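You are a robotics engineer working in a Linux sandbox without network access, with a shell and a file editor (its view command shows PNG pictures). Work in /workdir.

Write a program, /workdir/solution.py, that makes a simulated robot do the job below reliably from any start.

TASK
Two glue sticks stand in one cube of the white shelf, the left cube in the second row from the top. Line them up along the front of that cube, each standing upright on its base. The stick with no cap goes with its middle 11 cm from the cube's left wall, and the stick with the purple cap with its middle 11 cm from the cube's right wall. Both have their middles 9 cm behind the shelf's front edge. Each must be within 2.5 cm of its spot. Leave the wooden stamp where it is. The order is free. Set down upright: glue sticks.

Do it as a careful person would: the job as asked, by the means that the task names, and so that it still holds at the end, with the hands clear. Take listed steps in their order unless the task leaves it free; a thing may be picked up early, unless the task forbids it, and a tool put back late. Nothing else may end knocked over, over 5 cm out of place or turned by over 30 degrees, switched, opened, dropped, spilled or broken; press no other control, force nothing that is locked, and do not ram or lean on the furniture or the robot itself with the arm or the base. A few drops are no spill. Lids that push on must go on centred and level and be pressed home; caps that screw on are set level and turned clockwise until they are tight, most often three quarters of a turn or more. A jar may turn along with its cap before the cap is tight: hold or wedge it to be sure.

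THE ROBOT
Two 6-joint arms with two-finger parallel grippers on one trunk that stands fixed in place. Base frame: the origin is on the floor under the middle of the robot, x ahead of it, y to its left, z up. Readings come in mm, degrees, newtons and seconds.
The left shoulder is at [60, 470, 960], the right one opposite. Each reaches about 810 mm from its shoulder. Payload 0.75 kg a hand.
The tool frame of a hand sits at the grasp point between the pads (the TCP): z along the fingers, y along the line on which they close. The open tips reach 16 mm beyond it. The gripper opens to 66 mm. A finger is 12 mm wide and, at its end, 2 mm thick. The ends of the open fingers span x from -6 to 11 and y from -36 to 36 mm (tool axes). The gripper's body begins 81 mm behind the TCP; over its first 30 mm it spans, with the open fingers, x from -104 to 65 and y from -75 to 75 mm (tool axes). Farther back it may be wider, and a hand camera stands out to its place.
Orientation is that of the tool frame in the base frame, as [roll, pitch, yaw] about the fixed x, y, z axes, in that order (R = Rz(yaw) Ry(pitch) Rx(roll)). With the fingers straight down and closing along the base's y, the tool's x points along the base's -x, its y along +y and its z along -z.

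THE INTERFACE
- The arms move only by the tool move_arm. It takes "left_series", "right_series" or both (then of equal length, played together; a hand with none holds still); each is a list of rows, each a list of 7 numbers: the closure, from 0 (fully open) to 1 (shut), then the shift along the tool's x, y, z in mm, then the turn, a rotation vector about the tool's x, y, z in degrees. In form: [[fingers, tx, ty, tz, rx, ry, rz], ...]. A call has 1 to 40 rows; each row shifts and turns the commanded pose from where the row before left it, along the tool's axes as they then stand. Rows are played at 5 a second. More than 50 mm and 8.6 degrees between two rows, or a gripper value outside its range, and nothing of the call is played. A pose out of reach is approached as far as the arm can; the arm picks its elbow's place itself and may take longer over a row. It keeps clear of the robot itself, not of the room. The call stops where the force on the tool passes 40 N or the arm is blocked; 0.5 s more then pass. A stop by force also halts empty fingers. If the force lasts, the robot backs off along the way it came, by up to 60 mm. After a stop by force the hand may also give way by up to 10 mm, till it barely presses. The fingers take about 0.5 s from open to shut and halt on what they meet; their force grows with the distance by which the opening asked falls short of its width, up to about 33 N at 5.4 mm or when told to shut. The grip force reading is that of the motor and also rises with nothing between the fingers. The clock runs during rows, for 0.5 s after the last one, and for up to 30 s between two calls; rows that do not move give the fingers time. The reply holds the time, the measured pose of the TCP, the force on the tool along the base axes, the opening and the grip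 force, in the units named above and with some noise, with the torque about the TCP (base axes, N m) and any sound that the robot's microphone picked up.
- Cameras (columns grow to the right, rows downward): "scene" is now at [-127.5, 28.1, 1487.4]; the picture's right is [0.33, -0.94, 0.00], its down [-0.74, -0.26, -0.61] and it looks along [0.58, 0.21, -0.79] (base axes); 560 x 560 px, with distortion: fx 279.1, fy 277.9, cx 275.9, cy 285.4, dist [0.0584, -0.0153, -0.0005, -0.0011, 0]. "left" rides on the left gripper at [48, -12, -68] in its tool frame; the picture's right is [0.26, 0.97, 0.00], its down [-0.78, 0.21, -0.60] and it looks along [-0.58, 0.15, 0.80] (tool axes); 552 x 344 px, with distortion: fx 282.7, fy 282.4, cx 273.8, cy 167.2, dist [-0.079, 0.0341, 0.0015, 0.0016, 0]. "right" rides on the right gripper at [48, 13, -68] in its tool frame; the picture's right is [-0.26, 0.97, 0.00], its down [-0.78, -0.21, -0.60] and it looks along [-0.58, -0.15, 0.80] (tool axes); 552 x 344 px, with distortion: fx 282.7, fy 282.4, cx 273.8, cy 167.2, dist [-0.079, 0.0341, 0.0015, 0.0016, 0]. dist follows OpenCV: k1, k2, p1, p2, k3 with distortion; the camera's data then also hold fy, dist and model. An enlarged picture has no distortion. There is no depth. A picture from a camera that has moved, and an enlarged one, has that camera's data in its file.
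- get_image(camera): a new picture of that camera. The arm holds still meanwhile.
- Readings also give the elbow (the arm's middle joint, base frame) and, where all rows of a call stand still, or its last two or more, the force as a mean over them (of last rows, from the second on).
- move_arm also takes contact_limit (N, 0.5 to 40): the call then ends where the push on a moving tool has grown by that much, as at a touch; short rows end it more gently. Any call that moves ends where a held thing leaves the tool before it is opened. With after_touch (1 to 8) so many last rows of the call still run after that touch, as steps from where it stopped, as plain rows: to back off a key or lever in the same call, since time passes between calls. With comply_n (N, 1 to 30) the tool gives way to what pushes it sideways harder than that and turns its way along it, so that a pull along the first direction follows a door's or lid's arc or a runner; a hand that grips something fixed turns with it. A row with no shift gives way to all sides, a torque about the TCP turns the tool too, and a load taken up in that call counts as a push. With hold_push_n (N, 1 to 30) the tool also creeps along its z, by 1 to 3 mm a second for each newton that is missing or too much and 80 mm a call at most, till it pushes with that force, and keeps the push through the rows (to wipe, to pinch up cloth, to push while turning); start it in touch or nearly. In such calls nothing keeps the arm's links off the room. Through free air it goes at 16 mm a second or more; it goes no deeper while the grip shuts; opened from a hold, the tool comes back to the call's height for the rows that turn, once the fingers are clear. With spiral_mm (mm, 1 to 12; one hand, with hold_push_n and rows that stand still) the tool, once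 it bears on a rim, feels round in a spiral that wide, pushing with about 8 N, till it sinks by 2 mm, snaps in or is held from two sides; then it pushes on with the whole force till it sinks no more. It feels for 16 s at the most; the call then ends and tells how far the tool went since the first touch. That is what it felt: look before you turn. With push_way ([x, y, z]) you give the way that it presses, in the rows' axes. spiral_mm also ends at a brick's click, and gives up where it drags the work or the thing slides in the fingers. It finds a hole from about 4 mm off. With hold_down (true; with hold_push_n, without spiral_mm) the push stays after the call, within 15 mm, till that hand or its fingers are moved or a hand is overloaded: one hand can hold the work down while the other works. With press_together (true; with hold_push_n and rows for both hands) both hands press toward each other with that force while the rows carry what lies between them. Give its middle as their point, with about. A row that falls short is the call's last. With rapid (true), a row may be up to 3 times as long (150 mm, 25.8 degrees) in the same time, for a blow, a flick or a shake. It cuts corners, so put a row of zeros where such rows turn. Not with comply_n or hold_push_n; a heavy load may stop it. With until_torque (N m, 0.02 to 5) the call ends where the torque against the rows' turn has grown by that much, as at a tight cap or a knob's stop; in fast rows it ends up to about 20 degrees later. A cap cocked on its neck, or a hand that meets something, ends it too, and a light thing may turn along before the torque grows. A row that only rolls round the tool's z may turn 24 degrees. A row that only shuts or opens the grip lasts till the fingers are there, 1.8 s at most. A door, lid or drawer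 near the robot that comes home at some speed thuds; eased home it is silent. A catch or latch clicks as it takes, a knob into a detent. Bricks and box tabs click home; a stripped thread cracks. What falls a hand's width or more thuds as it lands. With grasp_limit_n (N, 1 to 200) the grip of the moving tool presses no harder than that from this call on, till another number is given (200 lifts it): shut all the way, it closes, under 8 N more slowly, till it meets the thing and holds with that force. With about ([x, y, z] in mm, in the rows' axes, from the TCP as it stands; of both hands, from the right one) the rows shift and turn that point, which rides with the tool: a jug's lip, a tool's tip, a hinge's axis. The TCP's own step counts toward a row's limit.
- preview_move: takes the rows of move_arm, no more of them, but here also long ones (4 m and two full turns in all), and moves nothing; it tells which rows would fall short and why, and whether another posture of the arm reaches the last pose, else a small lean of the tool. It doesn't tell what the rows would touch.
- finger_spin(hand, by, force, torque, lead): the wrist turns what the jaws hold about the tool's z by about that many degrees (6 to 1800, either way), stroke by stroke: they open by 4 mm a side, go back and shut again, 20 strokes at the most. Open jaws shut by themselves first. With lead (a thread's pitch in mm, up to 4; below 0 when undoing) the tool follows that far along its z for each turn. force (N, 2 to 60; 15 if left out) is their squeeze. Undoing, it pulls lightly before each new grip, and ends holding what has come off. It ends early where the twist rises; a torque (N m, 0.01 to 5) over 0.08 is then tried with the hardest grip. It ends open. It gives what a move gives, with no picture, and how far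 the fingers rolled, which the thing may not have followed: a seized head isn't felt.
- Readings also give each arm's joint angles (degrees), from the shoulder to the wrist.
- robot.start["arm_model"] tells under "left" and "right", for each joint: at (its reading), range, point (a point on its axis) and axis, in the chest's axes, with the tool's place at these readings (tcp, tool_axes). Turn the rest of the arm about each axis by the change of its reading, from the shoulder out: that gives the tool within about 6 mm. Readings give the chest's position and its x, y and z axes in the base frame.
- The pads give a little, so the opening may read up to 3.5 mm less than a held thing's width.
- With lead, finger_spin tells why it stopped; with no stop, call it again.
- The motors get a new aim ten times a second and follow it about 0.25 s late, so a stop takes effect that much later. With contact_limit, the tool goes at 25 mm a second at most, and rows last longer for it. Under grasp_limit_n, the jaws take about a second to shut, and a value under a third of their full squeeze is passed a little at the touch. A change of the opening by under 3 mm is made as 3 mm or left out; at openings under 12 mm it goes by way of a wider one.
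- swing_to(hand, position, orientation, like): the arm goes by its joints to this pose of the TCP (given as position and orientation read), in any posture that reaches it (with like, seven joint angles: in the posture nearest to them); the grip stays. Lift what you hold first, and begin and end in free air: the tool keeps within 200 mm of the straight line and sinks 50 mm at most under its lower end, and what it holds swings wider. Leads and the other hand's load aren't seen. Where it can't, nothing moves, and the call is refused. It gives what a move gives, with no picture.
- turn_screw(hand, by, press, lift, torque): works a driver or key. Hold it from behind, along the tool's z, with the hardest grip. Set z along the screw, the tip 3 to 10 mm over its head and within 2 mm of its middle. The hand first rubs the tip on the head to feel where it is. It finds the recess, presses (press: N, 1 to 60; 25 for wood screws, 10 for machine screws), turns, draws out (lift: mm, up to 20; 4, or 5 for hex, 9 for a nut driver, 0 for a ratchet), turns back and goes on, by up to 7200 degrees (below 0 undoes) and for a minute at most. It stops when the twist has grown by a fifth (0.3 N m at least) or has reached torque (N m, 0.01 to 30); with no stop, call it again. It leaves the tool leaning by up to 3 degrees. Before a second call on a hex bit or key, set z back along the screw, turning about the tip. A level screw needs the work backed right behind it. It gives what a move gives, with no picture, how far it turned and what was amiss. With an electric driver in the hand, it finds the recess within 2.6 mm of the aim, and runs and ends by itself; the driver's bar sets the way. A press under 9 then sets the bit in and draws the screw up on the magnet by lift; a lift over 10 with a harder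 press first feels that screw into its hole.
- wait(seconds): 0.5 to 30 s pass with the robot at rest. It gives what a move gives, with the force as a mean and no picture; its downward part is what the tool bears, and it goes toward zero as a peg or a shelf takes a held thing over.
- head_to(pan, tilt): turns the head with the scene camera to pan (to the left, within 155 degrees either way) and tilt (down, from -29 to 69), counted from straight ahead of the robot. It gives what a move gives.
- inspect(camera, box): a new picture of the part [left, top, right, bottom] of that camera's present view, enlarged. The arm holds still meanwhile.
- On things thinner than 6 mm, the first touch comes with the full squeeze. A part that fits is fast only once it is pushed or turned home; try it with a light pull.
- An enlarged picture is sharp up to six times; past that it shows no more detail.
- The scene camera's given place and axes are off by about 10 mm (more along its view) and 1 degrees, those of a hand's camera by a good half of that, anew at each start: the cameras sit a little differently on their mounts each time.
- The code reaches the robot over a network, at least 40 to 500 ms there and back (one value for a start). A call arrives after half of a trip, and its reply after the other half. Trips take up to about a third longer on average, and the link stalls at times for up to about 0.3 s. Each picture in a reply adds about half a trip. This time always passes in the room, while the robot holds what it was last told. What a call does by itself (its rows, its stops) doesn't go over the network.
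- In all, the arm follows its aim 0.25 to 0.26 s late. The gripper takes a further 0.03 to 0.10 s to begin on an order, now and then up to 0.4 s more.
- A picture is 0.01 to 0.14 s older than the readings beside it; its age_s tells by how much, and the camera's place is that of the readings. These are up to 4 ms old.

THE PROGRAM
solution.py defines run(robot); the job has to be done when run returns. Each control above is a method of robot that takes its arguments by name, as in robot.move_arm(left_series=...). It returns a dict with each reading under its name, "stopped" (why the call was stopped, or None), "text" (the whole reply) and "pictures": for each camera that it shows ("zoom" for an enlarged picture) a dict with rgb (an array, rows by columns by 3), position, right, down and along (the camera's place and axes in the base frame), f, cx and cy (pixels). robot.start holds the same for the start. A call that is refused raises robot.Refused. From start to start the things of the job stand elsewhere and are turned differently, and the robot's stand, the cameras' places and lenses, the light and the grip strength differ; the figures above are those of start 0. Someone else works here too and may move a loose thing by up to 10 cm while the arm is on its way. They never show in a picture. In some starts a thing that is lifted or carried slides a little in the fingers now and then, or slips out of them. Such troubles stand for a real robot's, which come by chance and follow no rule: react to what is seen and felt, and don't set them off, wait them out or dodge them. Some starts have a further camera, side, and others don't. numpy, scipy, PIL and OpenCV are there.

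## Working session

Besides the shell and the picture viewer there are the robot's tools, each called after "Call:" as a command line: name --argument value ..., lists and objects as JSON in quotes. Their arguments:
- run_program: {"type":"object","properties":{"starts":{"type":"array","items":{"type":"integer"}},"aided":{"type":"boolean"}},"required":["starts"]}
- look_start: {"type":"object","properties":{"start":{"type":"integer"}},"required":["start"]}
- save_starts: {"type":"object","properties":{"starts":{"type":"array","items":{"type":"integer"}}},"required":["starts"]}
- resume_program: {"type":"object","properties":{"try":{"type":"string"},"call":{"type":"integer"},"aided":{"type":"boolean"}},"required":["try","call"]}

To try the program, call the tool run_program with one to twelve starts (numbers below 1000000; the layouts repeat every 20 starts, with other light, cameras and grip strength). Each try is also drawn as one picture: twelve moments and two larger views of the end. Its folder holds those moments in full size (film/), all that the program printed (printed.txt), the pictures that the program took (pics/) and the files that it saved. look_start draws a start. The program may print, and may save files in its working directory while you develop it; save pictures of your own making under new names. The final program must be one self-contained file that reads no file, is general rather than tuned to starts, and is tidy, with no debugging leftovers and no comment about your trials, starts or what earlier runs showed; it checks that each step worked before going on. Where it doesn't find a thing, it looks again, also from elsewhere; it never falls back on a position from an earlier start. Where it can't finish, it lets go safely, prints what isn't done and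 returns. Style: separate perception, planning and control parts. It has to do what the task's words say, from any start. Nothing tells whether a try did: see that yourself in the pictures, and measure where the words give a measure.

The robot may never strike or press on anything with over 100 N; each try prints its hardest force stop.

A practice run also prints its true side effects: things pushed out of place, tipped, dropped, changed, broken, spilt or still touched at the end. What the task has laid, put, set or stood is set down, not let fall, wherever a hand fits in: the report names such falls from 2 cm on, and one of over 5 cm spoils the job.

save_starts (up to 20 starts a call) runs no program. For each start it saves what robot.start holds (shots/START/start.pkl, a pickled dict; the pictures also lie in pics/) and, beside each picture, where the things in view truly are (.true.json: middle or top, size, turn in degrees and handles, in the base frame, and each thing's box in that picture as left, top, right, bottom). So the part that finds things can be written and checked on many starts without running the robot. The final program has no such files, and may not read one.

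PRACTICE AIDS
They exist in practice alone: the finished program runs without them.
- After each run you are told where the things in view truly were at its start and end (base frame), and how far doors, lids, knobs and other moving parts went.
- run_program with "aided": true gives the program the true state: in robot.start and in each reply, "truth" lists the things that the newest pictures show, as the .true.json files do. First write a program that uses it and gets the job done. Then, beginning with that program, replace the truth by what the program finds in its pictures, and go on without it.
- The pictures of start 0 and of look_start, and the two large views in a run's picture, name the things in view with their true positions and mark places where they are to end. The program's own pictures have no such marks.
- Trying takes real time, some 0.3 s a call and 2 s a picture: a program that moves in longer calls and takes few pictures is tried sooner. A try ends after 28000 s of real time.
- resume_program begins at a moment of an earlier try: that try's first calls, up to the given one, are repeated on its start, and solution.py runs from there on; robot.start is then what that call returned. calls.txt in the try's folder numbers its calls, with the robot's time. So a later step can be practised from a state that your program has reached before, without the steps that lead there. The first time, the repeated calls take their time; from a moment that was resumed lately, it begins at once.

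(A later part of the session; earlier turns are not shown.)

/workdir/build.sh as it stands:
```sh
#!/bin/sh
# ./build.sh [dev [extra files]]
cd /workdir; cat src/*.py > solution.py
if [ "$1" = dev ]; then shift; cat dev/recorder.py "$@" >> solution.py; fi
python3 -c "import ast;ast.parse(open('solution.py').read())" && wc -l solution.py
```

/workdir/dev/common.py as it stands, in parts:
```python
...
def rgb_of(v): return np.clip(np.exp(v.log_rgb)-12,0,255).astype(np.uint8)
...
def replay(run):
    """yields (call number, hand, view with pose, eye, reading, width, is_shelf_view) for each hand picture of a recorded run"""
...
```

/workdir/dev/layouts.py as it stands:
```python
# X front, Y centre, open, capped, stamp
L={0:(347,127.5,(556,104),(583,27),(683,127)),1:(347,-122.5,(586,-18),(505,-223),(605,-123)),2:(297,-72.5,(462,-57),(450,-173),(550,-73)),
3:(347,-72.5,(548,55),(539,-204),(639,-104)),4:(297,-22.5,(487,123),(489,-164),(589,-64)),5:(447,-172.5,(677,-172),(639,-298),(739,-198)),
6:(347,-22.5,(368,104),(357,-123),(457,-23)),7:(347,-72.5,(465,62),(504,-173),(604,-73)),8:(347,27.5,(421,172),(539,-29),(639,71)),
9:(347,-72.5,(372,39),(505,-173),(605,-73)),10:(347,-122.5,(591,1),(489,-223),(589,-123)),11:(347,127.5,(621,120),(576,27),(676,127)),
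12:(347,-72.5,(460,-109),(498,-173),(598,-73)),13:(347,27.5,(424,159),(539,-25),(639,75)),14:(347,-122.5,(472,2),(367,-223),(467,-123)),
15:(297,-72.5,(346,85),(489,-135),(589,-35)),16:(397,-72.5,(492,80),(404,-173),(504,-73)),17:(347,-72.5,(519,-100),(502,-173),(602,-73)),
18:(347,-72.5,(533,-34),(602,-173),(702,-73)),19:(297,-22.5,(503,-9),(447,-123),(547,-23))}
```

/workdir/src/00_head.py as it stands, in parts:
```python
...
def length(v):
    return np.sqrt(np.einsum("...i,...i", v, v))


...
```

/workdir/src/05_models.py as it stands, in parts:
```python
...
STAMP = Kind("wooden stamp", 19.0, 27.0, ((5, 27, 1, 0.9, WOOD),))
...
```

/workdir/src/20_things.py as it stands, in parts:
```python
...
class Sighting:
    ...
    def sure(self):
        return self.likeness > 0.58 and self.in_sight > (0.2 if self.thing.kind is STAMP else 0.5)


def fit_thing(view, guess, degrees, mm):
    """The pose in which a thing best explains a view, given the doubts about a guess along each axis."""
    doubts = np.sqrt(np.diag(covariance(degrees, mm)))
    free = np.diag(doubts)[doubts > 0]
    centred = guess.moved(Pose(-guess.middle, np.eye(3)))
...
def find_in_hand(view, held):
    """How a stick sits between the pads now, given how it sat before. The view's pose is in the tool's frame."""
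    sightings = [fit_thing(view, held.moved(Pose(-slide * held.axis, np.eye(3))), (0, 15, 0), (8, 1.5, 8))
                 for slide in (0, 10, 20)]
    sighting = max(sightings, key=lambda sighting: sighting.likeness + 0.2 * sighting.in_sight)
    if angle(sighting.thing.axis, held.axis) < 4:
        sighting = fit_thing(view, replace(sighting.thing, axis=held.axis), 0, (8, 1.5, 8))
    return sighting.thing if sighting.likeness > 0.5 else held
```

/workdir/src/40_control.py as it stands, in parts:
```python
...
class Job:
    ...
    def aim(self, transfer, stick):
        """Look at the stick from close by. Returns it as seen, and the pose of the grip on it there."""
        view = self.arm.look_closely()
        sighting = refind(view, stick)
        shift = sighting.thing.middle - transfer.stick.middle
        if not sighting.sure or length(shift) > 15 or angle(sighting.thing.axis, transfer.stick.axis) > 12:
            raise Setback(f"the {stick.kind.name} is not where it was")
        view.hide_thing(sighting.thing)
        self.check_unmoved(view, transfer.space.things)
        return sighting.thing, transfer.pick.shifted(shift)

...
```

Call:
run_program --starts '[60,61,62,63,64,65]'

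```text
start 60: the program ran to its end; ended at 155 s after 107 calls; force stops 0; side effects: none; picture: runs/012_start60/film.png
truly, at the start (base frame, mm): glue stick middle [556.0, 104.0, 784.0], turned -10.0 degrees; second left craft shelf cube top [539.0, 128.0, 743.0], turned -90.0 degrees; glue stick middle [583.0, 27.0, 784.0], turned -90.0 degrees; tall glass middle [467.0, 192.0, 1170.0], turned -84.0 degrees; glue middle [556.0, 104.0, 811.0], slid to 8.0 (shut 0.0, open 20.0); glue stick knob middle [556.0, 104.0, 747.0], turned to 720.0 degrees (shut 0.0, open 1800.0); construction paper middle [475.0, -235.0, 744.0], its own corners [[414.0, -112.0, 744.0], [385.0, -340.0, 744.0], [536.0, -358.0, 744.0], [564.0, -130.0, 744.0]], 100% lying open; construction paper middle [468.0, -230.0, 744.0], its own corners [[390.0, -117.0, 744.0], [394.0, -346.0, 744.0], [546.0, -343.0, 744.0], [542.0, -114.0, 744.0]], 100% lying open; construction paper middle [461.0, -225.0, 743.0], its own corners [[393.0, -105.0, 743.0], [377.0, -334.0, 743.0], [529.0, -344.0, 743.0], [545.0, -116.0, 743.0]], 100% lying open; construction paper middle [454.0, -220.0, 743.0], its own corners [[372.0, -110.0, 743.0], [384.0, -338.0, 743.0], [536.0, -331.0, 743.0], [524.0, -102.0, 743.0]], 100% lying open; glue cap middle [583.0, 27.0, 813.0], turned -90.0 degrees; food box middle [439.0, -227.0, 1126.0], turned -90.0 degrees; art brush middle [475.0, 173.0, 1222.0], turned -67.0 degrees; art brush middle [480.0, 207.0, 1220.0], turned 11.0 degrees; art brush middle [485.0, 180.0, 1222.0], turned -35.0 degrees; art brush middle [489.0, 197.0, 1222.0], turned 13.0 degrees
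truly, at the end (base frame, mm): glue stick middle [440.0, 186.0, 784.0], turned -12.0 degrees; second left craft shelf cube top [539.0, 128.0, 743.0], turned -90.0 degrees; glue stick middle [439.0, 69.0, 784.0], turned -80.0 degrees; food box middle [439.0, -227.0, 1126.0], turned -90.0 degrees; lid middle [439.0, -227.0, 1155.0], turned -90.0 degrees; glue middle [440.0, 186.0, 811.0], slid to 8.0 (shut 0.0, open 20.0); tall glass middle [467.0, 192.0, 1170.0], turned -84.0 degrees; glue stick knob middle [440.0, 186.0, 747.0], turned to 720.3 degrees (shut 0.0, open 1800.0); glue cap middle [439.0, 69.0, 813.0], turned -80.0 degrees; construction paper middle [454.0, -220.0, 743.0], its own corners [[372.0, -110.0, 743.0], [384.0, -338.0, 743.0], [536.0, -331.0, 743.0], [524.0, -102.0, 743.0]], 100% lying open; construction paper middle [461.0, -225.0, 743.0], its own corners [[393.0, -105.0, 743.0], [377.0, -334.0, 743.0], [529.0, -344.0, 743.0], [545.0, -116.0, 743.0]], 100% lying open; construction paper middle [468.0, -230.0, 744.0], its own corners [[390.0, -117.0, 744.0], [394.0, -346.0, 744.0], [546.0, -343.0, 744.0], [542.0, -114.0, 744.0]], 100% lying open; art brush middle [480.0, 207.0, 1220.0], turned 11.0 degrees; art brush middle [475.0, 173.0, 1222.0], turned -67.0 degrees; construction paper middle [475.0, -235.0, 744.0], its own corners [[414.0, -112.0, 744.0], [385.0, -340.0, 744.0], [536.0, -358.0, 744.0], [564.0, -130.0, 744.0]], 100% lying open; art brush middle [489.0, 197.0, 1222.0], turned 13.0 degrees
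truly, parts that move: glue slides from 0 (shut) to 20 (open) mm: 8 at the start, 8 to 8 on the way, 8 at the end; glue stick knob turns from 0 (shut) to 1800 (open) degrees: 720 at the start, 720 to 720.3 on the way, 720.3 at the end; glue stick knob turns from 0 (shut) to 1800 (open) degrees: 720 at the start, 720 to 720 on the way, 720 at the end; glue stick knob turns from 0 (shut) to 1800 (open) degrees: -0 at the start, -0 to -0 on the way, -0 at the end; glue stick knob turns from 0 (shut) to 1800 (open) degrees: 720 at the start, 720 to 720 on the way, 720 at the end; glue stick knob turns from 0 (shut) to 1800 (open) degrees: 720 at the start, 720 to 720 on the way, 720 at the end; glue stick knob turns from 0 (shut) to 1800 (open) degrees: 720 at the start, 720 to 720 on the way, 720 at the end; glue stick knob turns from 0 (shut) to 1800 (open) degrees: 720 at the start, 720 to 720 on the way, 720 at the end
Both glue sticks stand on their spots.
calls 107 cpu 22

start 61: the program ran to its end; ended at 285 s after 169 calls; force stops 0; side effects: none; picture: runs/012_start61/film.png
truly, at the start (base frame, mm): glue stick middle [586.0, -18.0, 784.0], turned -147.0 degrees; second left craft shelf cube top [539.0, -122.0, 743.0], turned -90.0 degrees; glue stick middle [505.0, -223.0, 784.0], turned -90.0 degrees; glue cap middle [505.0, -223.0, 813.0], turned -90.0 degrees; glue stick knob middle [505.0, -223.0, 747.0], turned to -0.0 degrees (shut 0.0, open 1800.0); tall glass middle [467.0, -58.0, 1170.0], turned -84.0 degrees; star stamp middle [605.0, -123.0, 756.0], turned -90.0 degrees; glue middle [586.0, -18.0, 811.0], slid to 8.0 (shut 0.0, open 20.0); construction paper middle [454.0, -470.0, 743.0], its own corners [[372.0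, -360.0, 743.0], [384.0, -588.0, 743.0], [536.0, -581.0, 743.0], [524.0, -352.0, 743.0]], 100% lying open; food box middle [439.0, -478.0, 1126.0], turned -90.0 degrees; construction paper middle [461.0, -475.0, 743.0], its own corners [[393.0, -355.0, 743.0], [377.0, -584.0, 743.0], [529.0, -594.0, 743.0], [545.0, -366.0, 743.0]], 100% lying open; construction paper middle [468.0, -480.0, 744.0], its own corners [[390.0, -367.0, 744.0], [394.0, -596.0, 744.0], [546.0, -593.0, 744.0], [542.0, -364.0, 744.0]], 100% lying open; art brush middle [475.0, -77.0, 1222.0], turned -67.0 degrees; construction paper middle [475.0, -485.0, 744.0], its own corners [[414.0, -362.0, 744.0], [385.0, -590.0, 744.0], [536.0, -608.0, 744.0], [564.0, -380.0, 744.0]], 100% lying open; art brush middle [485.0, -70.0, 1222.0], turned -35.0 degrees; glue stick knob middle [586.0, -18.0, 747.0], turned to 720.0 degrees (shut 0.0, open 1800.0)
truly, at the end (base frame, mm): glue stick middle [438.0, -61.0, 784.0], turned -157.0 degrees; second left craft shelf cube top [539.0, -122.0, 743.0], turned -90.0 degrees; glue stick middle [438.0, -179.0, 784.0], turned -89.0 degrees; glue cap middle [438.0, -179.0, 813.0], turned -89.0 degrees; food box middle [439.0, -478.0, 1126.0], turned -90.0 degrees; glue stick knob middle [438.0, -179.0, 747.0], turned to -0.0 degrees (shut 0.0, open 1800.0); lid middle [439.0, -478.0, 1155.0], turned -90.0 degrees; glue middle [438.0, -61.0, 811.0], slid to 8.0 (shut 0.0, open 20.0); tall glass middle [467.0, -58.0, 1170.0], turned -84.0 degrees; glue stick knob middle [438.0, -61.0, 747.0], turned to 719.5 degrees (shut 0.0, open 1800.0); art brush middle [475.0, -77.0, 1222.0], turned -67.0 degrees
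truly, parts that move: glue stick knob turns from 0 (shut) to 1800 (open) degrees: -0 at the start, -0 to -0 on the way, 0 at the end; glue slides from 0 (shut) to 20 (open) mm: 8 at the start, 8 to 8 on the way, 8 at the end; glue stick knob turns from 0 (shut) to 1800 (open) degrees: 720 at the start, 720 to 720 on the way, 720 at the end; glue stick knob turns from 0 (shut) to 1800 (open) degrees: -0 at the start, -0 to -0 on the way, -0 at the end; glue stick knob turns from 0 (shut) to 1800 (open) degrees: -0 at the start, -0 to -0 on the way, -0 at the end; glue stick knob turns from 0 (shut) to 1800 (open) degrees: -0 at the start, -0 to -0 on the way, -0 at the end; glue stick knob turns from 0 (shut) to 1800 (open) degrees: -0 at the start, -0 to -0 on the way, -0 at the end; glue stick knob turns from 0 (shut) to 1800 (open) degrees: -0 at the start, -0 to -0 on the way, -0 at the end
Looking again: the glue stick with no cap is not where it was.
Looking again: the glue stick with no cap is not where it was.
Looking again: the glue stick with no cap is not where it was.
Both glue sticks stand on their spots.
calls 169 cpu 32

start 62: the program ran to its end; ended at 134 s after 101 calls; force stops 0; side effects: none; picture: runs/012_start62/film.png
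truly, at the start (base frame, mm): glue stick middle [462.0, -57.0, 784.0], turned -165.0 degrees; second left craft shelf cube top [489.0, -73.0, 743.0], turned -90.0 degrees; glue stick middle [450.0, -173.0, 784.0], turned -90.0 degrees; tall glass middle [417.0, -8.0, 1170.0], turned -84.0 degrees; glue cap middle [450.0, -173.0, 813.0], turned -90.0 degrees; art brush middle [425.0, -28.0, 1222.0], turned -67.0 degrees; glue middle [462.0, -57.0, 811.0], slid to 8.0 (shut 0.0, open 20.0); art brush middle [430.0, 7.0, 1220.0], turned 11.0 degrees; art brush middle [439.0, -3.0, 1222.0], turned 13.0 degrees; food box middle [389.0, -428.0, 1126.0], turned -90.0 degrees; lid middle [389.0, -428.0, 1155.0], turned -90.0 degrees; glue stick knob middle [450.0, -173.0, 747.0], turned to -0.0 degrees (shut 0.0, open 1800.0); glue stick knob middle [462.0, -57.0, 747.0], turned to 720.0 degrees (shut 0.0, open 1800.0); star stamp middle [550.0, -73.0, 756.0], turned -90.0 degrees; ball of yarn middle [545.0, -427.0, 1135.0], turned -89.0 degrees; construction paper middle [404.0, -420.0, 743.0], its own corners [[322.0, -310.0, 743.0], [334.0, -538.0, 743.0], [486.0, -531.0, 743.0], [474.0, -302.0, 743.0]], 100% lying open
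truly, at the end (base frame, mm): glue stick middle [391.0, -12.0, 784.0], turned -155.0 degrees; second left craft shelf cube top [489.0, -73.0, 743.0], turned -90.0 degrees; glue stick middle [390.0, -130.0, 784.0], turned -80.0 degrees; food box middle [389.0, -428.0, 1126.0], turned -90.0 degrees; lid middle [389.0, -428.0, 1155.0], turned -90.0 degrees; glue cap middle [390.0, -130.0, 813.0], turned -80.0 degrees; glue stick knob middle [390.0, -130.0, 747.0], turned to -0.0 degrees (shut 0.0, open 1800.0); construction paper middle [404.0, -420.0, 743.0], its own corners [[322.0, -310.0, 743.0], [334.0, -538.0, 743.0], [486.0, -531.0, 743.0], [474.0, -302.0, 743.0]], 100% lying open; construction paper middle [411.0, -425.0, 743.0], its own corners [[343.0, -305.0, 743.0], [327.0, -534.0, 743.0], [479.0, -545.0, 743.0], [495.0, -316.0, 743.0]], 100% lying open; construction paper middle [418.0, -430.0, 744.0], its own corners [[340.0, -317.0, 744.0], [344.0, -546.0, 744.0], [496.0, -543.0, 744.0], [492.0, -314.0, 744.0]], 100% lying open; glue middle [391.0, -12.0, 811.0], slid to 8.0 (shut 0.0, open 20.0); construction paper middle [425.0, -435.0, 744.0], its own corners [[364.0, -312.0, 744.0], [335.0, -540.0, 744.0], [486.0, -558.0, 744.0], [514.0, -330.0, 744.0]], 100% lying open; tall glass middle [417.0, -8.0, 1170.0], turned -84.0 degrees; glue stick knob middle [391.0, -12.0, 747.0], turned to 719.9 degrees (shut 0.0, open 1800.0); art brush middle [425.0, -28.0, 1222.0], turned -67.0 degrees; ball of yarn middle [545.0, -427.0, 1135.0], turned -89.0 degrees
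truly, parts that move: glue slides from 0 (shut) to 20 (open) mm: 8 at the start, 8 to 8 on the way, 8 at the end; glue stick knob turns from 0 (shut) to 1800 (open) degrees: -0 at the start, -0 to -0 on the way, -0 at the end; glue stick knob turns from 0 (shut) to 1800 (open) degrees: 720 at the start, 720 to 720 on the way, 720 at the end; glue stick knob turns from 0 (shut) to 1800 (open) degrees: -0 at the start, -0 to -0 on the way, -0 at the end; glue stick knob turns from 0 (shut) to 1800 (open) degrees: 720 at the start, 720 to 720 on the way, 720 at the end; glue stick knob turns from 0 (shut) to 1800 (open) degrees: 720 at the start, 720 to 720 on the way, 720 at the end; glue stick knob turns from 0 (shut) to 1800 (open) degrees: 720 at the start, 720 to 720 on the way, 720 at the end; glue stick knob turns from 0 (shut) to 1800 (open) degrees: 720 at the start, 720 to 720 on the way, 720 at the end
Both glue sticks stand on their spots.
calls 101 cpu 22

start 63: the program ran to its end; ended at 172 s after 120 calls; force stops 0; side effects: none; picture: runs/012_start63/film.png
truly, at the start (base frame, mm): glue stick middle [548.0, 55.0, 784.0], turned -12.0 degrees; second left craft shelf cube top [539.0, -73.0, 743.0], turned -90.0 degrees; glue stick middle [539.0, -204.0, 784.0], turned -90.0 degrees; tall glass middle [467.0, -8.0, 1170.0], turned -84.0 degrees; food box middle [439.0, -428.0, 1126.0], turned -90.0 degrees; art brush middle [475.0, -28.0, 1222.0], turned -67.0 degrees; lid middle [439.0, -428.0, 1155.0], turned -90.0 degrees; glue cap middle [539.0, -204.0, 813.0], turned -90.0 degrees; art brush middle [489.0, -3.0, 1222.0], turned 13.0 degrees; art brush middle [480.0, 7.0, 1220.0], turned 11.0 degrees; glue stick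 knob middle [539.0, -204.0, 747.0], turned to -0.0 degrees (shut 0.0, open 1800.0); ball of yarn middle [595.0, -427.0, 1135.0], turned -89.0 degrees; construction paper middle [454.0, -420.0, 743.0], its own corners [[372.0, -310.0, 743.0], [384.0, -538.0, 743.0], [536.0, -531.0, 743.0], [524.0, -302.0, 743.0]], 100% lying open; glue middle [548.0, 55.0, 811.0], slid to 8.0 (shut 0.0, open 20.0); construction paper middle [461.0, -425.0, 743.0], its own corners [[393.0, -305.0, 743.0], [377.0, -534.0, 743.0], [529.0, -545.0, 743.0], [545.0, -316.0, 743.0]], 100% lying open; construction paper middle [468.0, -430.0, 744.0], its own corners [[390.0, -317.0, 744.0], [394.0, -546.0, 744.0], [546.0, -543.0, 744.0], [542.0, -314.0, 744.0]], 100% lying open
truly, at the end (base frame, mm): glue stick middle [441.0, -18.0, 784.0], turned -31.0 degrees; second left craft shelf cube top [539.0, -73.0, 743.0], turned -90.0 degrees; glue stick middle [439.0, -134.0, 784.0], turned -80.0 degrees; food box middle [439.0, -428.0, 1126.0], turned -90.0 degrees; glue cap middle [439.0, -134.0, 813.0], turned -80.0 degrees; lid middle [439.0, -428.0, 1155.0], turned -90.0 degrees; glue stick knob middle [439.0, -134.0, 747.0], turned to 0.0 degrees (shut 0.0, open 1800.0); construction paper middle [454.0, -420.0, 743.0], its own corners [[372.0, -310.0, 743.0], [384.0, -538.0, 743.0], [536.0, -531.0, 743.0], [524.0, -302.0, 743.0]], 100% lying open; glue middle [441.0, -18.0, 811.0], slid to 8.0 (shut 0.0, open 20.0); construction paper middle [461.0, -425.0, 743.0], its own corners [[393.0, -305.0, 743.0], [377.0, -534.0, 743.0], [529.0, -545.0, 743.0], [545.0, -316.0, 743.0]], 100% lying open
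truly, parts that move: glue stick knob turns from 0 (shut) to 1800 (open) degrees: -0 at the start, -0 to 720 on the way, 0 at the end; glue slides from 0 (shut) to 20 (open) mm: 8 at the start, 8 to 8 on the way, 8 at the end; glue stick knob turns from 0 (shut) to 1800 (open) degrees: -0 at the start, -0 to -0 on the way, -0 at the end; glue stick knob turns from 0 (shut) to 1800 (open) degrees: 720 at the start, 720 to 720 on the way, 720 at the end; glue stick knob turns from 0 (shut) to 1800 (open) degrees: 0 at the start, 0 to 0 on the way, 0 at the end; glue stick knob turns from 0 (shut) to 1800 (open) degrees: 0 at the start, 0 to 0 on the way, 0 at the end; glue stick knob turns from 0 (shut) to 1800 (open) degrees: 0 at the start, 0 to 0 on the way, 0 at the end; glue stick knob turns from 0 (shut) to 1800 (open) degrees: 0 at the start, 0 to 0 on the way, 0 at the end
Looking again: the glue stick with no cap is not where it was.
Both glue sticks stand on their spots.
calls 120 cpu 27

start 64: the program ran to its end; ended at 164 s after 104 calls; force stops 0; side effects: none; picture: runs/012_start64/film.png
truly, at the start (base frame, mm): glue stick middle [487.0, 123.0, 784.0], turned 142.0 degrees; second left craft shelf cube top [489.0, -23.0, 743.0], turned -90.0 degrees; glue stick middle [489.0, -164.0, 784.0], turned -90.0 degrees; tall glass middle [417.0, 42.0, 1170.0], turned -84.0 degrees; food box middle [389.0, -378.0, 1126.0], turned -90.0 degrees; art brush middle [425.0, 22.0, 1222.0], turned -67.0 degrees; lid middle [389.0, -378.0, 1155.0], turned -90.0 degrees; glue cap middle [489.0, -164.0, 813.0], turned -90.0 degrees; art brush middle [439.0, 47.0, 1222.0], turned 13.0 degrees; art brush middle [430.0, 57.0, 1220.0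], turned 11.0 degrees; glue middle [487.0, 123.0, 811.0], slid to 8.0 (shut 0.0, open 20.0); glue stick knob middle [489.0, -164.0, 747.0], turned to -0.0 degrees (shut 0.0, open 1800.0); glue stick knob middle [487.0, 123.0, 747.0], turned to 720.0 degrees (shut 0.0, open 1800.0); ball of yarn middle [546.0, -377.0, 1135.0], turned -89.0 degrees; construction paper middle [404.0, -370.0, 743.0], its own corners [[322.0, -260.0, 743.0], [334.0, -488.0, 743.0], [486.0, -481.0, 743.0], [474.0, -252.0, 743.0]], 100% lying open; construction paper middle [411.0, -375.0, 743.0], its own corners [[343.0, -255.0, 743.0], [327.0, -484.0, 743.0], [479.0, -495.0, 743.0], [495.0, -266.0, 743.0]], 100% lying open
truly, at the end (base frame, mm): glue stick middle [388.0, 38.0, 784.0], turned 122.0 degrees; second left craft shelf cube top [489.0, -23.0, 743.0], turned -90.0 degrees; glue stick middle [389.0, -80.0, 784.0], turned -90.0 degrees; food box middle [389.0, -378.0, 1126.0], turned -90.0 degrees; lid middle [389.0, -378.0, 1155.0], turned -90.0 degrees; glue cap middle [389.0, -80.0, 813.0], turned -90.0 degrees; construction paper middle [404.0, -370.0, 743.0], its own corners [[322.0, -260.0, 743.0], [334.0, -488.0, 743.0], [486.0, -481.0, 743.0], [474.0, -252.0, 743.0]], 100% lying open; construction paper middle [411.0, -375.0, 743.0], its own corners [[343.0, -255.0, 743.0], [327.0, -484.0, 743.0], [479.0, -495.0, 743.0], [495.0, -266.0, 743.0]], 100% lying open; construction paper middle [418.0, -380.0, 744.0], its own corners [[340.0, -267.0, 744.0], [344.0, -496.0, 744.0], [496.0, -493.0, 744.0], [492.0, -264.0, 744.0]], 100% lying open; glue middle [388.0, 38.0, 811.0], slid to 8.0 (shut 0.0, open 20.0); construction paper middle [425.0, -385.0, 744.0], its own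 corners [[364.0, -262.0, 744.0], [335.0, -490.0, 744.0], [486.0, -508.0, 744.0], [514.0, -280.0, 744.0]], 100% lying open; tall glass middle [417.0, 42.0, 1170.0], turned -84.0 degrees; glue stick knob middle [389.0, -80.0, 747.0], turned to 0.1 degrees (shut 0.0, open 1800.0); glue stick knob middle [388.0, 38.0, 747.0], turned to 719.6 degrees (shut 0.0, open 1800.0); art brush middle [430.0, 57.0, 1220.0], turned 11.0 degrees; ball of yarn middle [546.0, -377.0, 1135.0], turned -89.0 degrees
truly, parts that move: glue slides from 0 (shut) to 20 (open) mm: 8 at the start, 8 to 8 on the way, 8 at the end; glue stick knob turns from 0 (shut) to 1800 (open) degrees: -0 at the start, -0 to -0 on the way, -0 at the end; glue stick knob turns from 0 (shut) to 1800 (open) degrees: 720 at the start, 720 to 720 on the way, 720 at the end; glue stick knob turns from 0 (shut) to 1800 (open) degrees: -0 at the start, -0 to 720 on the way, 719.6 at the end; glue stick knob turns from 0 (shut) to 1800 (open) degrees: 0 at the start, 0 to 0 on the way, 0 at the end; glue stick knob turns from 0 (shut) to 1800 (open) degrees: 0 at the start, 0 to 0 on the way, 0 at the end; glue stick knob turns from 0 (shut) to 1800 (open) degrees: 0 at the start, 0 to 0 on the way, 0 at the end; glue stick knob turns from 0 (shut) to 1800 (open) degrees: 0 at the start, 0 to 0 on the way, 0 at the end
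Both glue sticks stand on their spots.
calls 104 cpu 24

start 65: the program ran to its end; ended at 166 s after 113 calls; force stops 0; side effects: none; picture: runs/012_start65/film.png
truly, at the start (base frame, mm): glue stick middle [677.0, -172.0, 784.0], turned -167.0 degrees; second left craft shelf cube top [639.0, -172.0, 743.0], turned -90.0 degrees; glue stick middle [639.0, -298.0, 784.0], turned -90.0 degrees; tall glass middle [567.0, -108.0, 1170.0], turned -84.0 degrees; food box middle [539.0, -527.0, 1126.0], turned -90.0 degrees; glue cap middle [639.0, -298.0, 813.0], turned -90.0 degrees; lid middle [539.0, -527.0, 1155.0], turned -90.0 degrees; art brush middle [575.0, -127.0, 1222.0], turned -67.0 degrees; art brush middle [580.0, -93.0, 1220.0], turned 11.0 degrees; glue stick knob middle [639.0, -298.0, 747.0], turned to -0.0 degrees (shut 0.0, open 1800.0); art brush middle [589.0, -103.0, 1222.0], turned 13.0 degrees; construction paper middle [554.0, -520.0, 743.0], its own corners [[472.0, -410.0, 743.0], [484.0, -638.0, 743.0], [636.0, -631.0, 743.0], [624.0, -402.0, 743.0]], 100% lying open; glue middle [677.0, -172.0, 811.0], slid to 8.0 (shut 0.0, open 20.0); construction paper middle [561.0, -525.0, 743.0], its own corners [[493.0, -405.0, 743.0], [477.0, -634.0, 743.0], [629.0, -644.0, 743.0], [645.0, -416.0, 743.0]], 100% lying open; construction paper middle [568.0, -530.0, 744.0], its own corners [[490.0, -417.0, 744.0], [494.0, -646.0, 744.0], [646.0, -643.0, 744.0], [642.0, -414.0, 744.0]], 100% lying open; construction paper middle [575.0, -535.0, 744.0], its own corners [[514.0, -412.0, 744.0], [485.0, -640.0, 744.0], [636.0, -658.0, 744.0], [664.0, -430.0, 744.0]], 100% lying open
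truly, at the end (base frame, mm): glue stick middle [536.0, -114.0, 784.0], turned -167.0 degrees; second left craft shelf cube top [639.0, -172.0, 743.0], turned -90.0 degrees; glue stick middle [537.0, -232.0, 784.0], turned -70.0 degrees; glue cap middle [537.0, -232.0, 813.0], turned -70.0 degrees
truly, parts that move: glue stick knob turns from 0 (shut) to 1800 (open) degrees: -0 at the start, -0 to 720 on the way, 720 at the end; glue slides from 0 (shut) to 20 (open) mm: 8 at the start, 8 to 8 on the way, 8 at the end; glue stick knob turns from 0 (shut) to 1800 (open) degrees: -0 at the start, -0 to -0 on the way, -0 at the end; glue stick knob turns from 0 (shut) to 1800 (open) degrees: 720 at the start, 720 to 720 on the way, 720 at the end; glue stick knob turns from 0 (shut) to 1800 (open) degrees: 720 at the start, 720 to 720 on the way, 720 at the end; glue stick knob turns from 0 (shut) to 1800 (open) degrees: 720 at the start, 720 to 720 on the way, 720 at the end; glue stick knob turns from 0 (shut) to 1800 (open) degrees: 720 at the start, 720 to 720 on the way, 720 at the end; glue stick knob turns from 0 (shut) to 1800 (open) degrees: 720 at the start, 720 to 720 on the way, 720 at the end
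Both glue sticks stand on their spots.
calls 113 cpu 21
```

```bash
cd /workdir && python3 dev/summ.py 012; grep -B7 -m3 RAISED runs/012_start61/log.txt | cut -c1-200 | head -50; grep -B7 -m1 RAISED runs/012_start63/log.txt | cut -c1-200
```

```text
012_start60 cube 361 128 s346 e14 L66ocs e13 L57o 
  #16 l o(211,-23)>(90,59) c0.01 o50 h10 p45 aim[-2  1  0] aim[-3  1  1] w17.7 ih(2 0.4 1 t0)g22 ih(2 0.2 1 t0)g23 ih(1 -0.1 1 t0)g0 e11 L63ocs 
  #60 l c(239,-102)>(90,-59) c0.07 o50 h-20 p31 aim[-4  1  0] aim[-4  2  0] w17.1 ih(2 0.0 -2 t0)g18 ih(3 -0.1 -2 t0)g23 ih(3 -0.1 -2 t0)g1 e10 L65ocs
012_start61 cube 336 -126 s300 e14 L55ocs e12 L56ocs 
  #16 r c(159,-102)>(90,-59) c0.03 o50 h-30 p37 aim[-1 -1  0] aim[-2 -1  0] w17.9 ih(1 0.3 0 t0)g19 ih(1 0.3 0 t0)g17 ih(1 0.4 0 t0)g-0 L59ocs 
  #56 r o(242,106)>(90,59) c0.10 o50 h30 p31 e10 aim[-2 -3  1] 
   !! #71 aim RAISED Setback('the glue stick with no cap is not where it was') e10 L59ocs 
  #79 r o(243,106)>(90,59) c0.19 o50 h20 p31 aim[-3 -4  0] 
   !! #94 aim RAISED Setback('the glue stick with no cap is not where it was') e10 L55ocs 
  #102 r o(243,107)>(90,59) c0.31 o50 h30 p25 
   !! #112 aim RAISED Setback('the glue stick with no cap is not where it was') L61ocs 
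  #119 r o(242,106)>(90,59) c0.38 o50 h20 p37 e9 aim[-3 -4  0] aim[-3 -4  1] w17.5 e12 ih(2 0.4 -2 t0)g21 ih(2 0.3 -2 t0)g23 ih(3 0.3 -1 t0)g0 e9 L58ocs
012_start62 cube 291 -76 s328 e10 L70ocs L56oc 
  #16 r o(166,14)>(90,59) c0.02 o50 h0 p37 aim[-3  1 -1] aim[-4  1 -1] w17.4 ih(2 -0.3 2 t0)g18 ih(2 -0.3 2 t0)g23 ih(2 -0.2 2 t0)g-1 L69ocs 
  #57 r c(155,-100)>(90,-59) c0.04 o50 h-30 p37 aim[-2 -1 -1] aim[-3 -1  0] w17.7 ih(1 -0.3 0 t0)g21 ih(1 0.1 0 t0)g22 ih(1 0.1 0 t0)g-1 L70ocs
012_start63 cube 356 -70 s327 e14 e10 L57ocs L57cs 
  #16 r c(196,-135)>(90,-59) c0.14 o36 h-50 p31 aim[-2  7  3] aim[-3  7  4] w17.4 ih(1 -0.2 0 t0)g17 ih(2 -0.3 0 t0)g19 ih(2 -0.3 0 t0)g3 L59ocs 
  #56 r o(204,129)>(90,59) c0.29 o36 h40 p25 
   !! #65 aim RAISED Setback('the glue stick with no cap is not where it was') L58ocs 
  #72 r o(204,129)>(90,59) c0.39 o36 h40 p45 aim[-5  3  1] aim[-6  3  1] w17.8 ih(1 0.0 0 t0)g19 ih(1 0.0 0 t0)g23 ih(1 -0.1 0 t0)g1 L61ocs
012_start64 cube 294 -30 s345 e15 e12 L65ocs L64cs 
  #16 r c(194,-144)>(90,-59) c0.72 o36 h-40 p25 aim[-1  1  2] aim[-1  1  2] w17.9 ih(1 -0.1 0 t0)g20 ih(1 -0.2 0 t0)g20 ih(1 -0.2 0 t0)g1 L62ocs 
  #56 r o(192,146)>(90,59) c0.38 o36 h40 p31 aim[0 0 1] aim[-1 -1  1] e12 w17.9 ih(-1 -0.3 1 t0)g21 ih(-1 0.1 1 t0)g25 ih(-1 0.1 1 t0)g1 L65ocs e11
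012_start65 cube 451 -172 s368 e11 L56ocs e14 L52ocs 
  #16 r o(234,-1)>(90,59) c0.01 o50 h10 p45 aim[-2  3  1] aim[-3  3  1] w17.8 e12 ih(1 0.2 1 t0)g18 ih(1 0.2 1 t0)g22 ih(0 0.2 1 t0)g-0 e11 L56ocs 
  #61 r c(194,-126)>(90,-59) c0.05 o50 h-40 p37 e12 aim[0 0 2] aim[-1  1  2] w18.1 ih(-0 -0.1 -1 t0)g16 ih(0 0.1 -1 t0)g24 ih(-0 0.1 -1 t0)g1 L55ocs
#68 pass_through  err [-0.2 -0.3 -0.1  0.5  0.2 -0.3] (0.0s)
#68 settle  err [-0.1 -0.3 -0.1  0.5  0.3 -0.2] (0.0s)
#69 pass_through  err [-0.3  0.2 -0.  -0.4  0.2 -0.7] (0.0s)
#69 settle  err [-0.3  0.2 -0.1 -0.3  0.1 -0.7] (0.0s)
#70 pass_through  err [ 0.2 -0.2 -0.  -0.3 -0.1  0.3] (0.0s)
#70 settle  err [ 0.2 -0.2 -0.  -0.4 -0.   0.3] (0.0s)
#71 refind open[239.6 102.6   0.5] L0.69 v0.4  (0.1s)
#71 aim RAISED Setback('the glue stick with no cap is not where it was')
#71 take RAISED Setback('the glue stick with no cap is not where it was')
--
#91 pass_through  err [-0.  -0.1 -0.1  0.4  0.5  0.5] (0.0s)
#91 settle  err [-0.  -0.1 -0.1  0.4  0.5  0.6] (0.0s)
#92 pass_through  err [-0.1 -0.1 -0.2  0.  -0.4 -1. ] (0.0s)
#92 settle  err [-0.1 -0.1 -0.2  0.  -0.4 -1. ] (0.0s)
#93 pass_through  err [ 0.  -0.   0.1 -0.   0.9  0.5] (0.0s)
#93 settle  err [ 0.  -0.   0.1 -0.1  0.8  0.5] (0.0s)
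#94 refind open[239.1 102.4   0.5] L0.68 v0.4  (0.1s)
#94 aim RAISED Setback('the glue stick with no cap is not where it was')
#61 refind open[200.  132.6  -0.4] L0.89 v1.0  (0.0s)
#61 refind stamp[292.6 -28.9  -0.9] L0.79 v1.0  (0.0s)
#62 route path mid [110.   80.6  86.3]h27 p35  (0.5s)
#63 pass_through  err [-0.2  0.  -0.3 -1.1 -1.9 -1.7] (0.0s)
#64 pass_through  err [0.1 0.2 0.3 0.1 2.5 1.8] (0.0s)
#64 approach  tool [165.   98.5  59.8]h40 p25 gap 0.0 w35.8 (1.3s)
#65 refind open[197.3 132.6  -0. ] L0.75 v0.4  (0.0s)
#65 aim RAISED Setback('the glue stick with no cap is not where it was')
```

```bash
cd /workdir && cat dev/viz.py; python3 - <<'E'
exec(open('/workdir/dev/common.py').read())
ims=[]
for run,ks in (('012_start61',(66,71,112,134)),('012_start63',(65,))):
    for i,h,v,e,rd,w,shelf in replay(run):
        if any(abs(i-k)<=1 for k in ks):
            im=rgb_of(v).copy(); im[v.hidden]=(im[v.hidden]*0.6+[100,0,0]).astype(np.uint8); cv2.putText(im,f'{run} {i}',(5,20),0,0.6,(0,0,255),2); ims.append(im); print(i,e.mount.p-e.nominal_mount.p)
from PIL import Image
while len(ims)%2: ims.append(ims[-1]*0)
Image.fromarray(np.vstack([np.hstack(ims[i:i+2]) for i in range(0,len(ims),2)])).save('/tmp/a.png')
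E
```

```text
import numpy as np, cv2
def montage(ims,cols,path='/workdir/pics/t.png'):
    h=max(i.shape[0] for i in ims); w=max(i.shape[1] for i in ims); rows=-(-len(ims)//cols)
    W=np.zeros((h*rows,w*cols,3),np.uint8)
    for k,i in enumerate(ims):
        if i.ndim==2: i=np.dstack([i]*3)
        W[h*(k//cols):h*(k//cols)+i.shape[0],w*(k%cols):w*(k%cols)+i.shape[1]]=i
    cv2.imwrite(path,W[...,::-1])
66 [-11.1  -2.4  10.6]
71 [-11.1  -2.4  10.6]
112 [-11.   -2.3  10.5]
134 [-11.1  -2.4  10.6]
65 [-5.3 -0.3  0.9]
```

View /tmp/a.png

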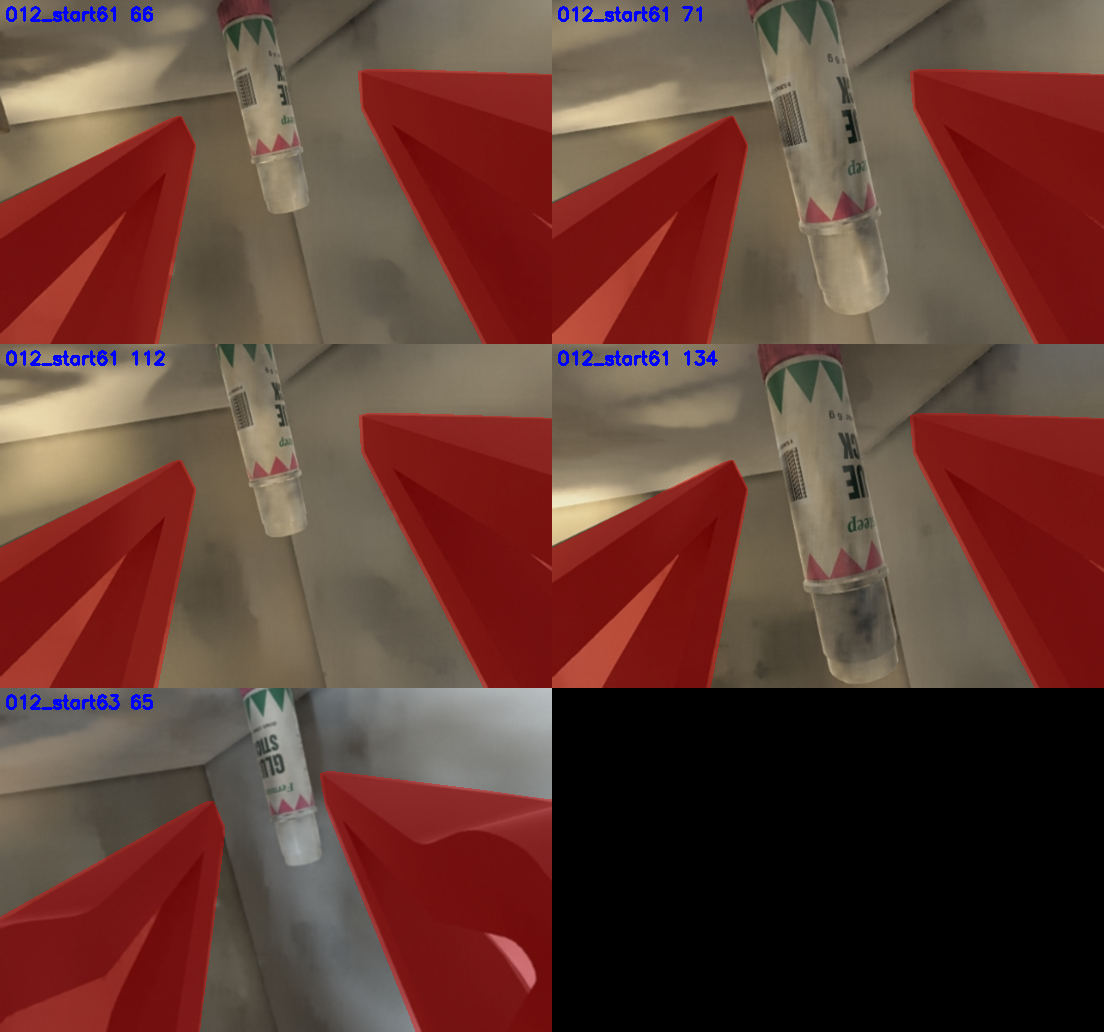

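```bash
cd /workdir && python3 - <<'E'
import glob,re
rows=[]
for f in sorted(glob.glob('/workdir/runs/01[0-2]*/log.txt')+glob.glob('/workdir/runs/009*/log.txt')):
    L=open(f).read().split('\n'); seen=set()
    for i,l in enumerate(L):
        w=l.split(' ')
        if len(w)>1 and w[1]=='refind' and w[0] not in seen:
            seen.add(w[0])
            if any(x.startswith(w[0]+' aim') for x in L):
                m=re.search(r'L(\S+) v(\S+)',l); rows.append((float(m[1]),float(m[2]),f.split('/')[-2],w[0],w[2][:4]))
rows.sort()
for r in rows[:12]: print(r)
print(len(rows))
E
```

```text
(0.68, 0.4, '012_start61', '#94', 'open')
(0.69, 0.4, '012_start61', '#71', 'open')
(0.7, 0.2, '012_start61', '#112', 'open')
(0.75, 0.4, '012_start63', '#65', 'open')
(0.81, 0.6, '012_start61', '#134', 'open')
(0.81, 0.9, '011_start49', '#78', 'open')
(0.81, 1.0, '012_start64', '#70', 'open')
(0.84, 1.0, '012_start63', '#88', 'open')
(0.85, 0.9, '012_start64', '#30', 'capp')
(0.85, 1.0, '011_start52', '#29', 'open')
(0.85, 1.0, '012_start62', '#25', 'open')
(0.85, 1.0, '012_start62', '#30', 'open')
58
```

```bash
cd /workdir && python3 - <<'E'
p='src/20_things.py'; s=open(p).read()
s=s.replace('''        return self.likeness > 0.58 and self.in_sight > (0.2 if self.thing.kind is STAMP else 0.5)
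''','''        return self.likeness > 0.58 and self.in_sight > (0.2 if self.thing.kind is STAMP else 0.5)

    @property
    def plausible(self):
        """Whether it is enough to confirm a thing that was expected there."""
        return self.likeness > 0.5 and self.in_sight > 0.05
''')
s=s.replace("return sighting.thing if sighting.likeness > 0.5 else held","return sighting.thing if sighting.plausible else held")
open(p,'w').write(s)
p='src/40_control.py'; s=open(p).read()
s=s.replace("if not sighting.sure or length(shift)","if not sighting.plausible or length(shift)")
open(p,'w').write(s)
E
cat > dev/moved.py <<'E'
import sys,re,glob,numpy as np
sys.path.insert(0,'/workdir/dev')
from layouts import L
for d in sorted(sum((glob.glob('/workdir/runs/'+a+'*') for a in sys.argv[1:]),[])):
    n=int(d.split('start')[1]); X,Y,*ps=L[n%20]; first={}; last={}
    for l in open(d+'/log.txt'):
        if ' find_things ' in l:
            for k,v in re.findall(r'(open|capped|stamp)\[(.*?)\]',l): first.setdefault(k,np.array(v.split(),float)[:2]); last[k]=np.array(v.split(),float)[:2]
    e={k:np.linalg.norm(first[k]-[p[0]-X,p[1]-Y]) for k,p in zip(('open','capped','stamp'),ps) if k in first}
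    if 'stamp' in last: e['stampend']=np.linalg.norm(last['stamp']-[ps[2][0]-X,ps[2][1]-Y])
    print(n,'%.0f'%max(e.values()),e if max(e.values())>12 else '',end='| ')
E
python3 dev/moved.py 009 01; ./build.sh dev; ls runs/012_start60; grep -il "slid\b\|slip\|left the" runs/*/calls.txt | head; head -c 600 runs/012_start60/calls.txt
```

```text
44 3 | 55 4 | 56 2 | 58 4 | 40 4 | 41 3 | 43 3 | 45 5 | 46 2 | 48 3 | 50 3 | 51 3 | 47 4 | 49 2 | 52 3 | 53 4 | 54 3 | 57 2 | 59 3 | 60 3 | 61 3 | 62 2 | 63 3 | 64 3 | 65 3 | 1296 solution.py
calls.txt
film
film.png
log.txt
pics
printed.txt
rec.pkl
solution.py
1 2.3 s move_arm
2 4.2 s move_arm
3 8.5 s move_arm
4 11.6 s move_arm
5 12.5 s move_arm
6 13.5 s move_arm
7 13.7 s get_image
8 13.9 s get_image
9 24.6 s move_arm
10 25.6 s move_arm
11 26.9 s move_arm
12 28.4 s move_arm
13 28.5 s get_image
14 30.4 s move_arm
15 31.7 s move_arm
16 31.9 s get_image
17 38.0 s move_arm
18 39.7 s move_arm
19 41.5 s move_arm
20 43.1 s move_arm
21 43.3 s get_image
22 45.4 s move_arm
23 46.9 s move_arm
24 48.4 s move_arm
25 48.6 s get_image
26 49.8 s move_arm
27 50.9 s move_arm
28 52.0 s move_arm
29 53.1 s move_arm
30 53.3 s get_image
31 56.7 s move_arm
32 58.0 s move_a
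```

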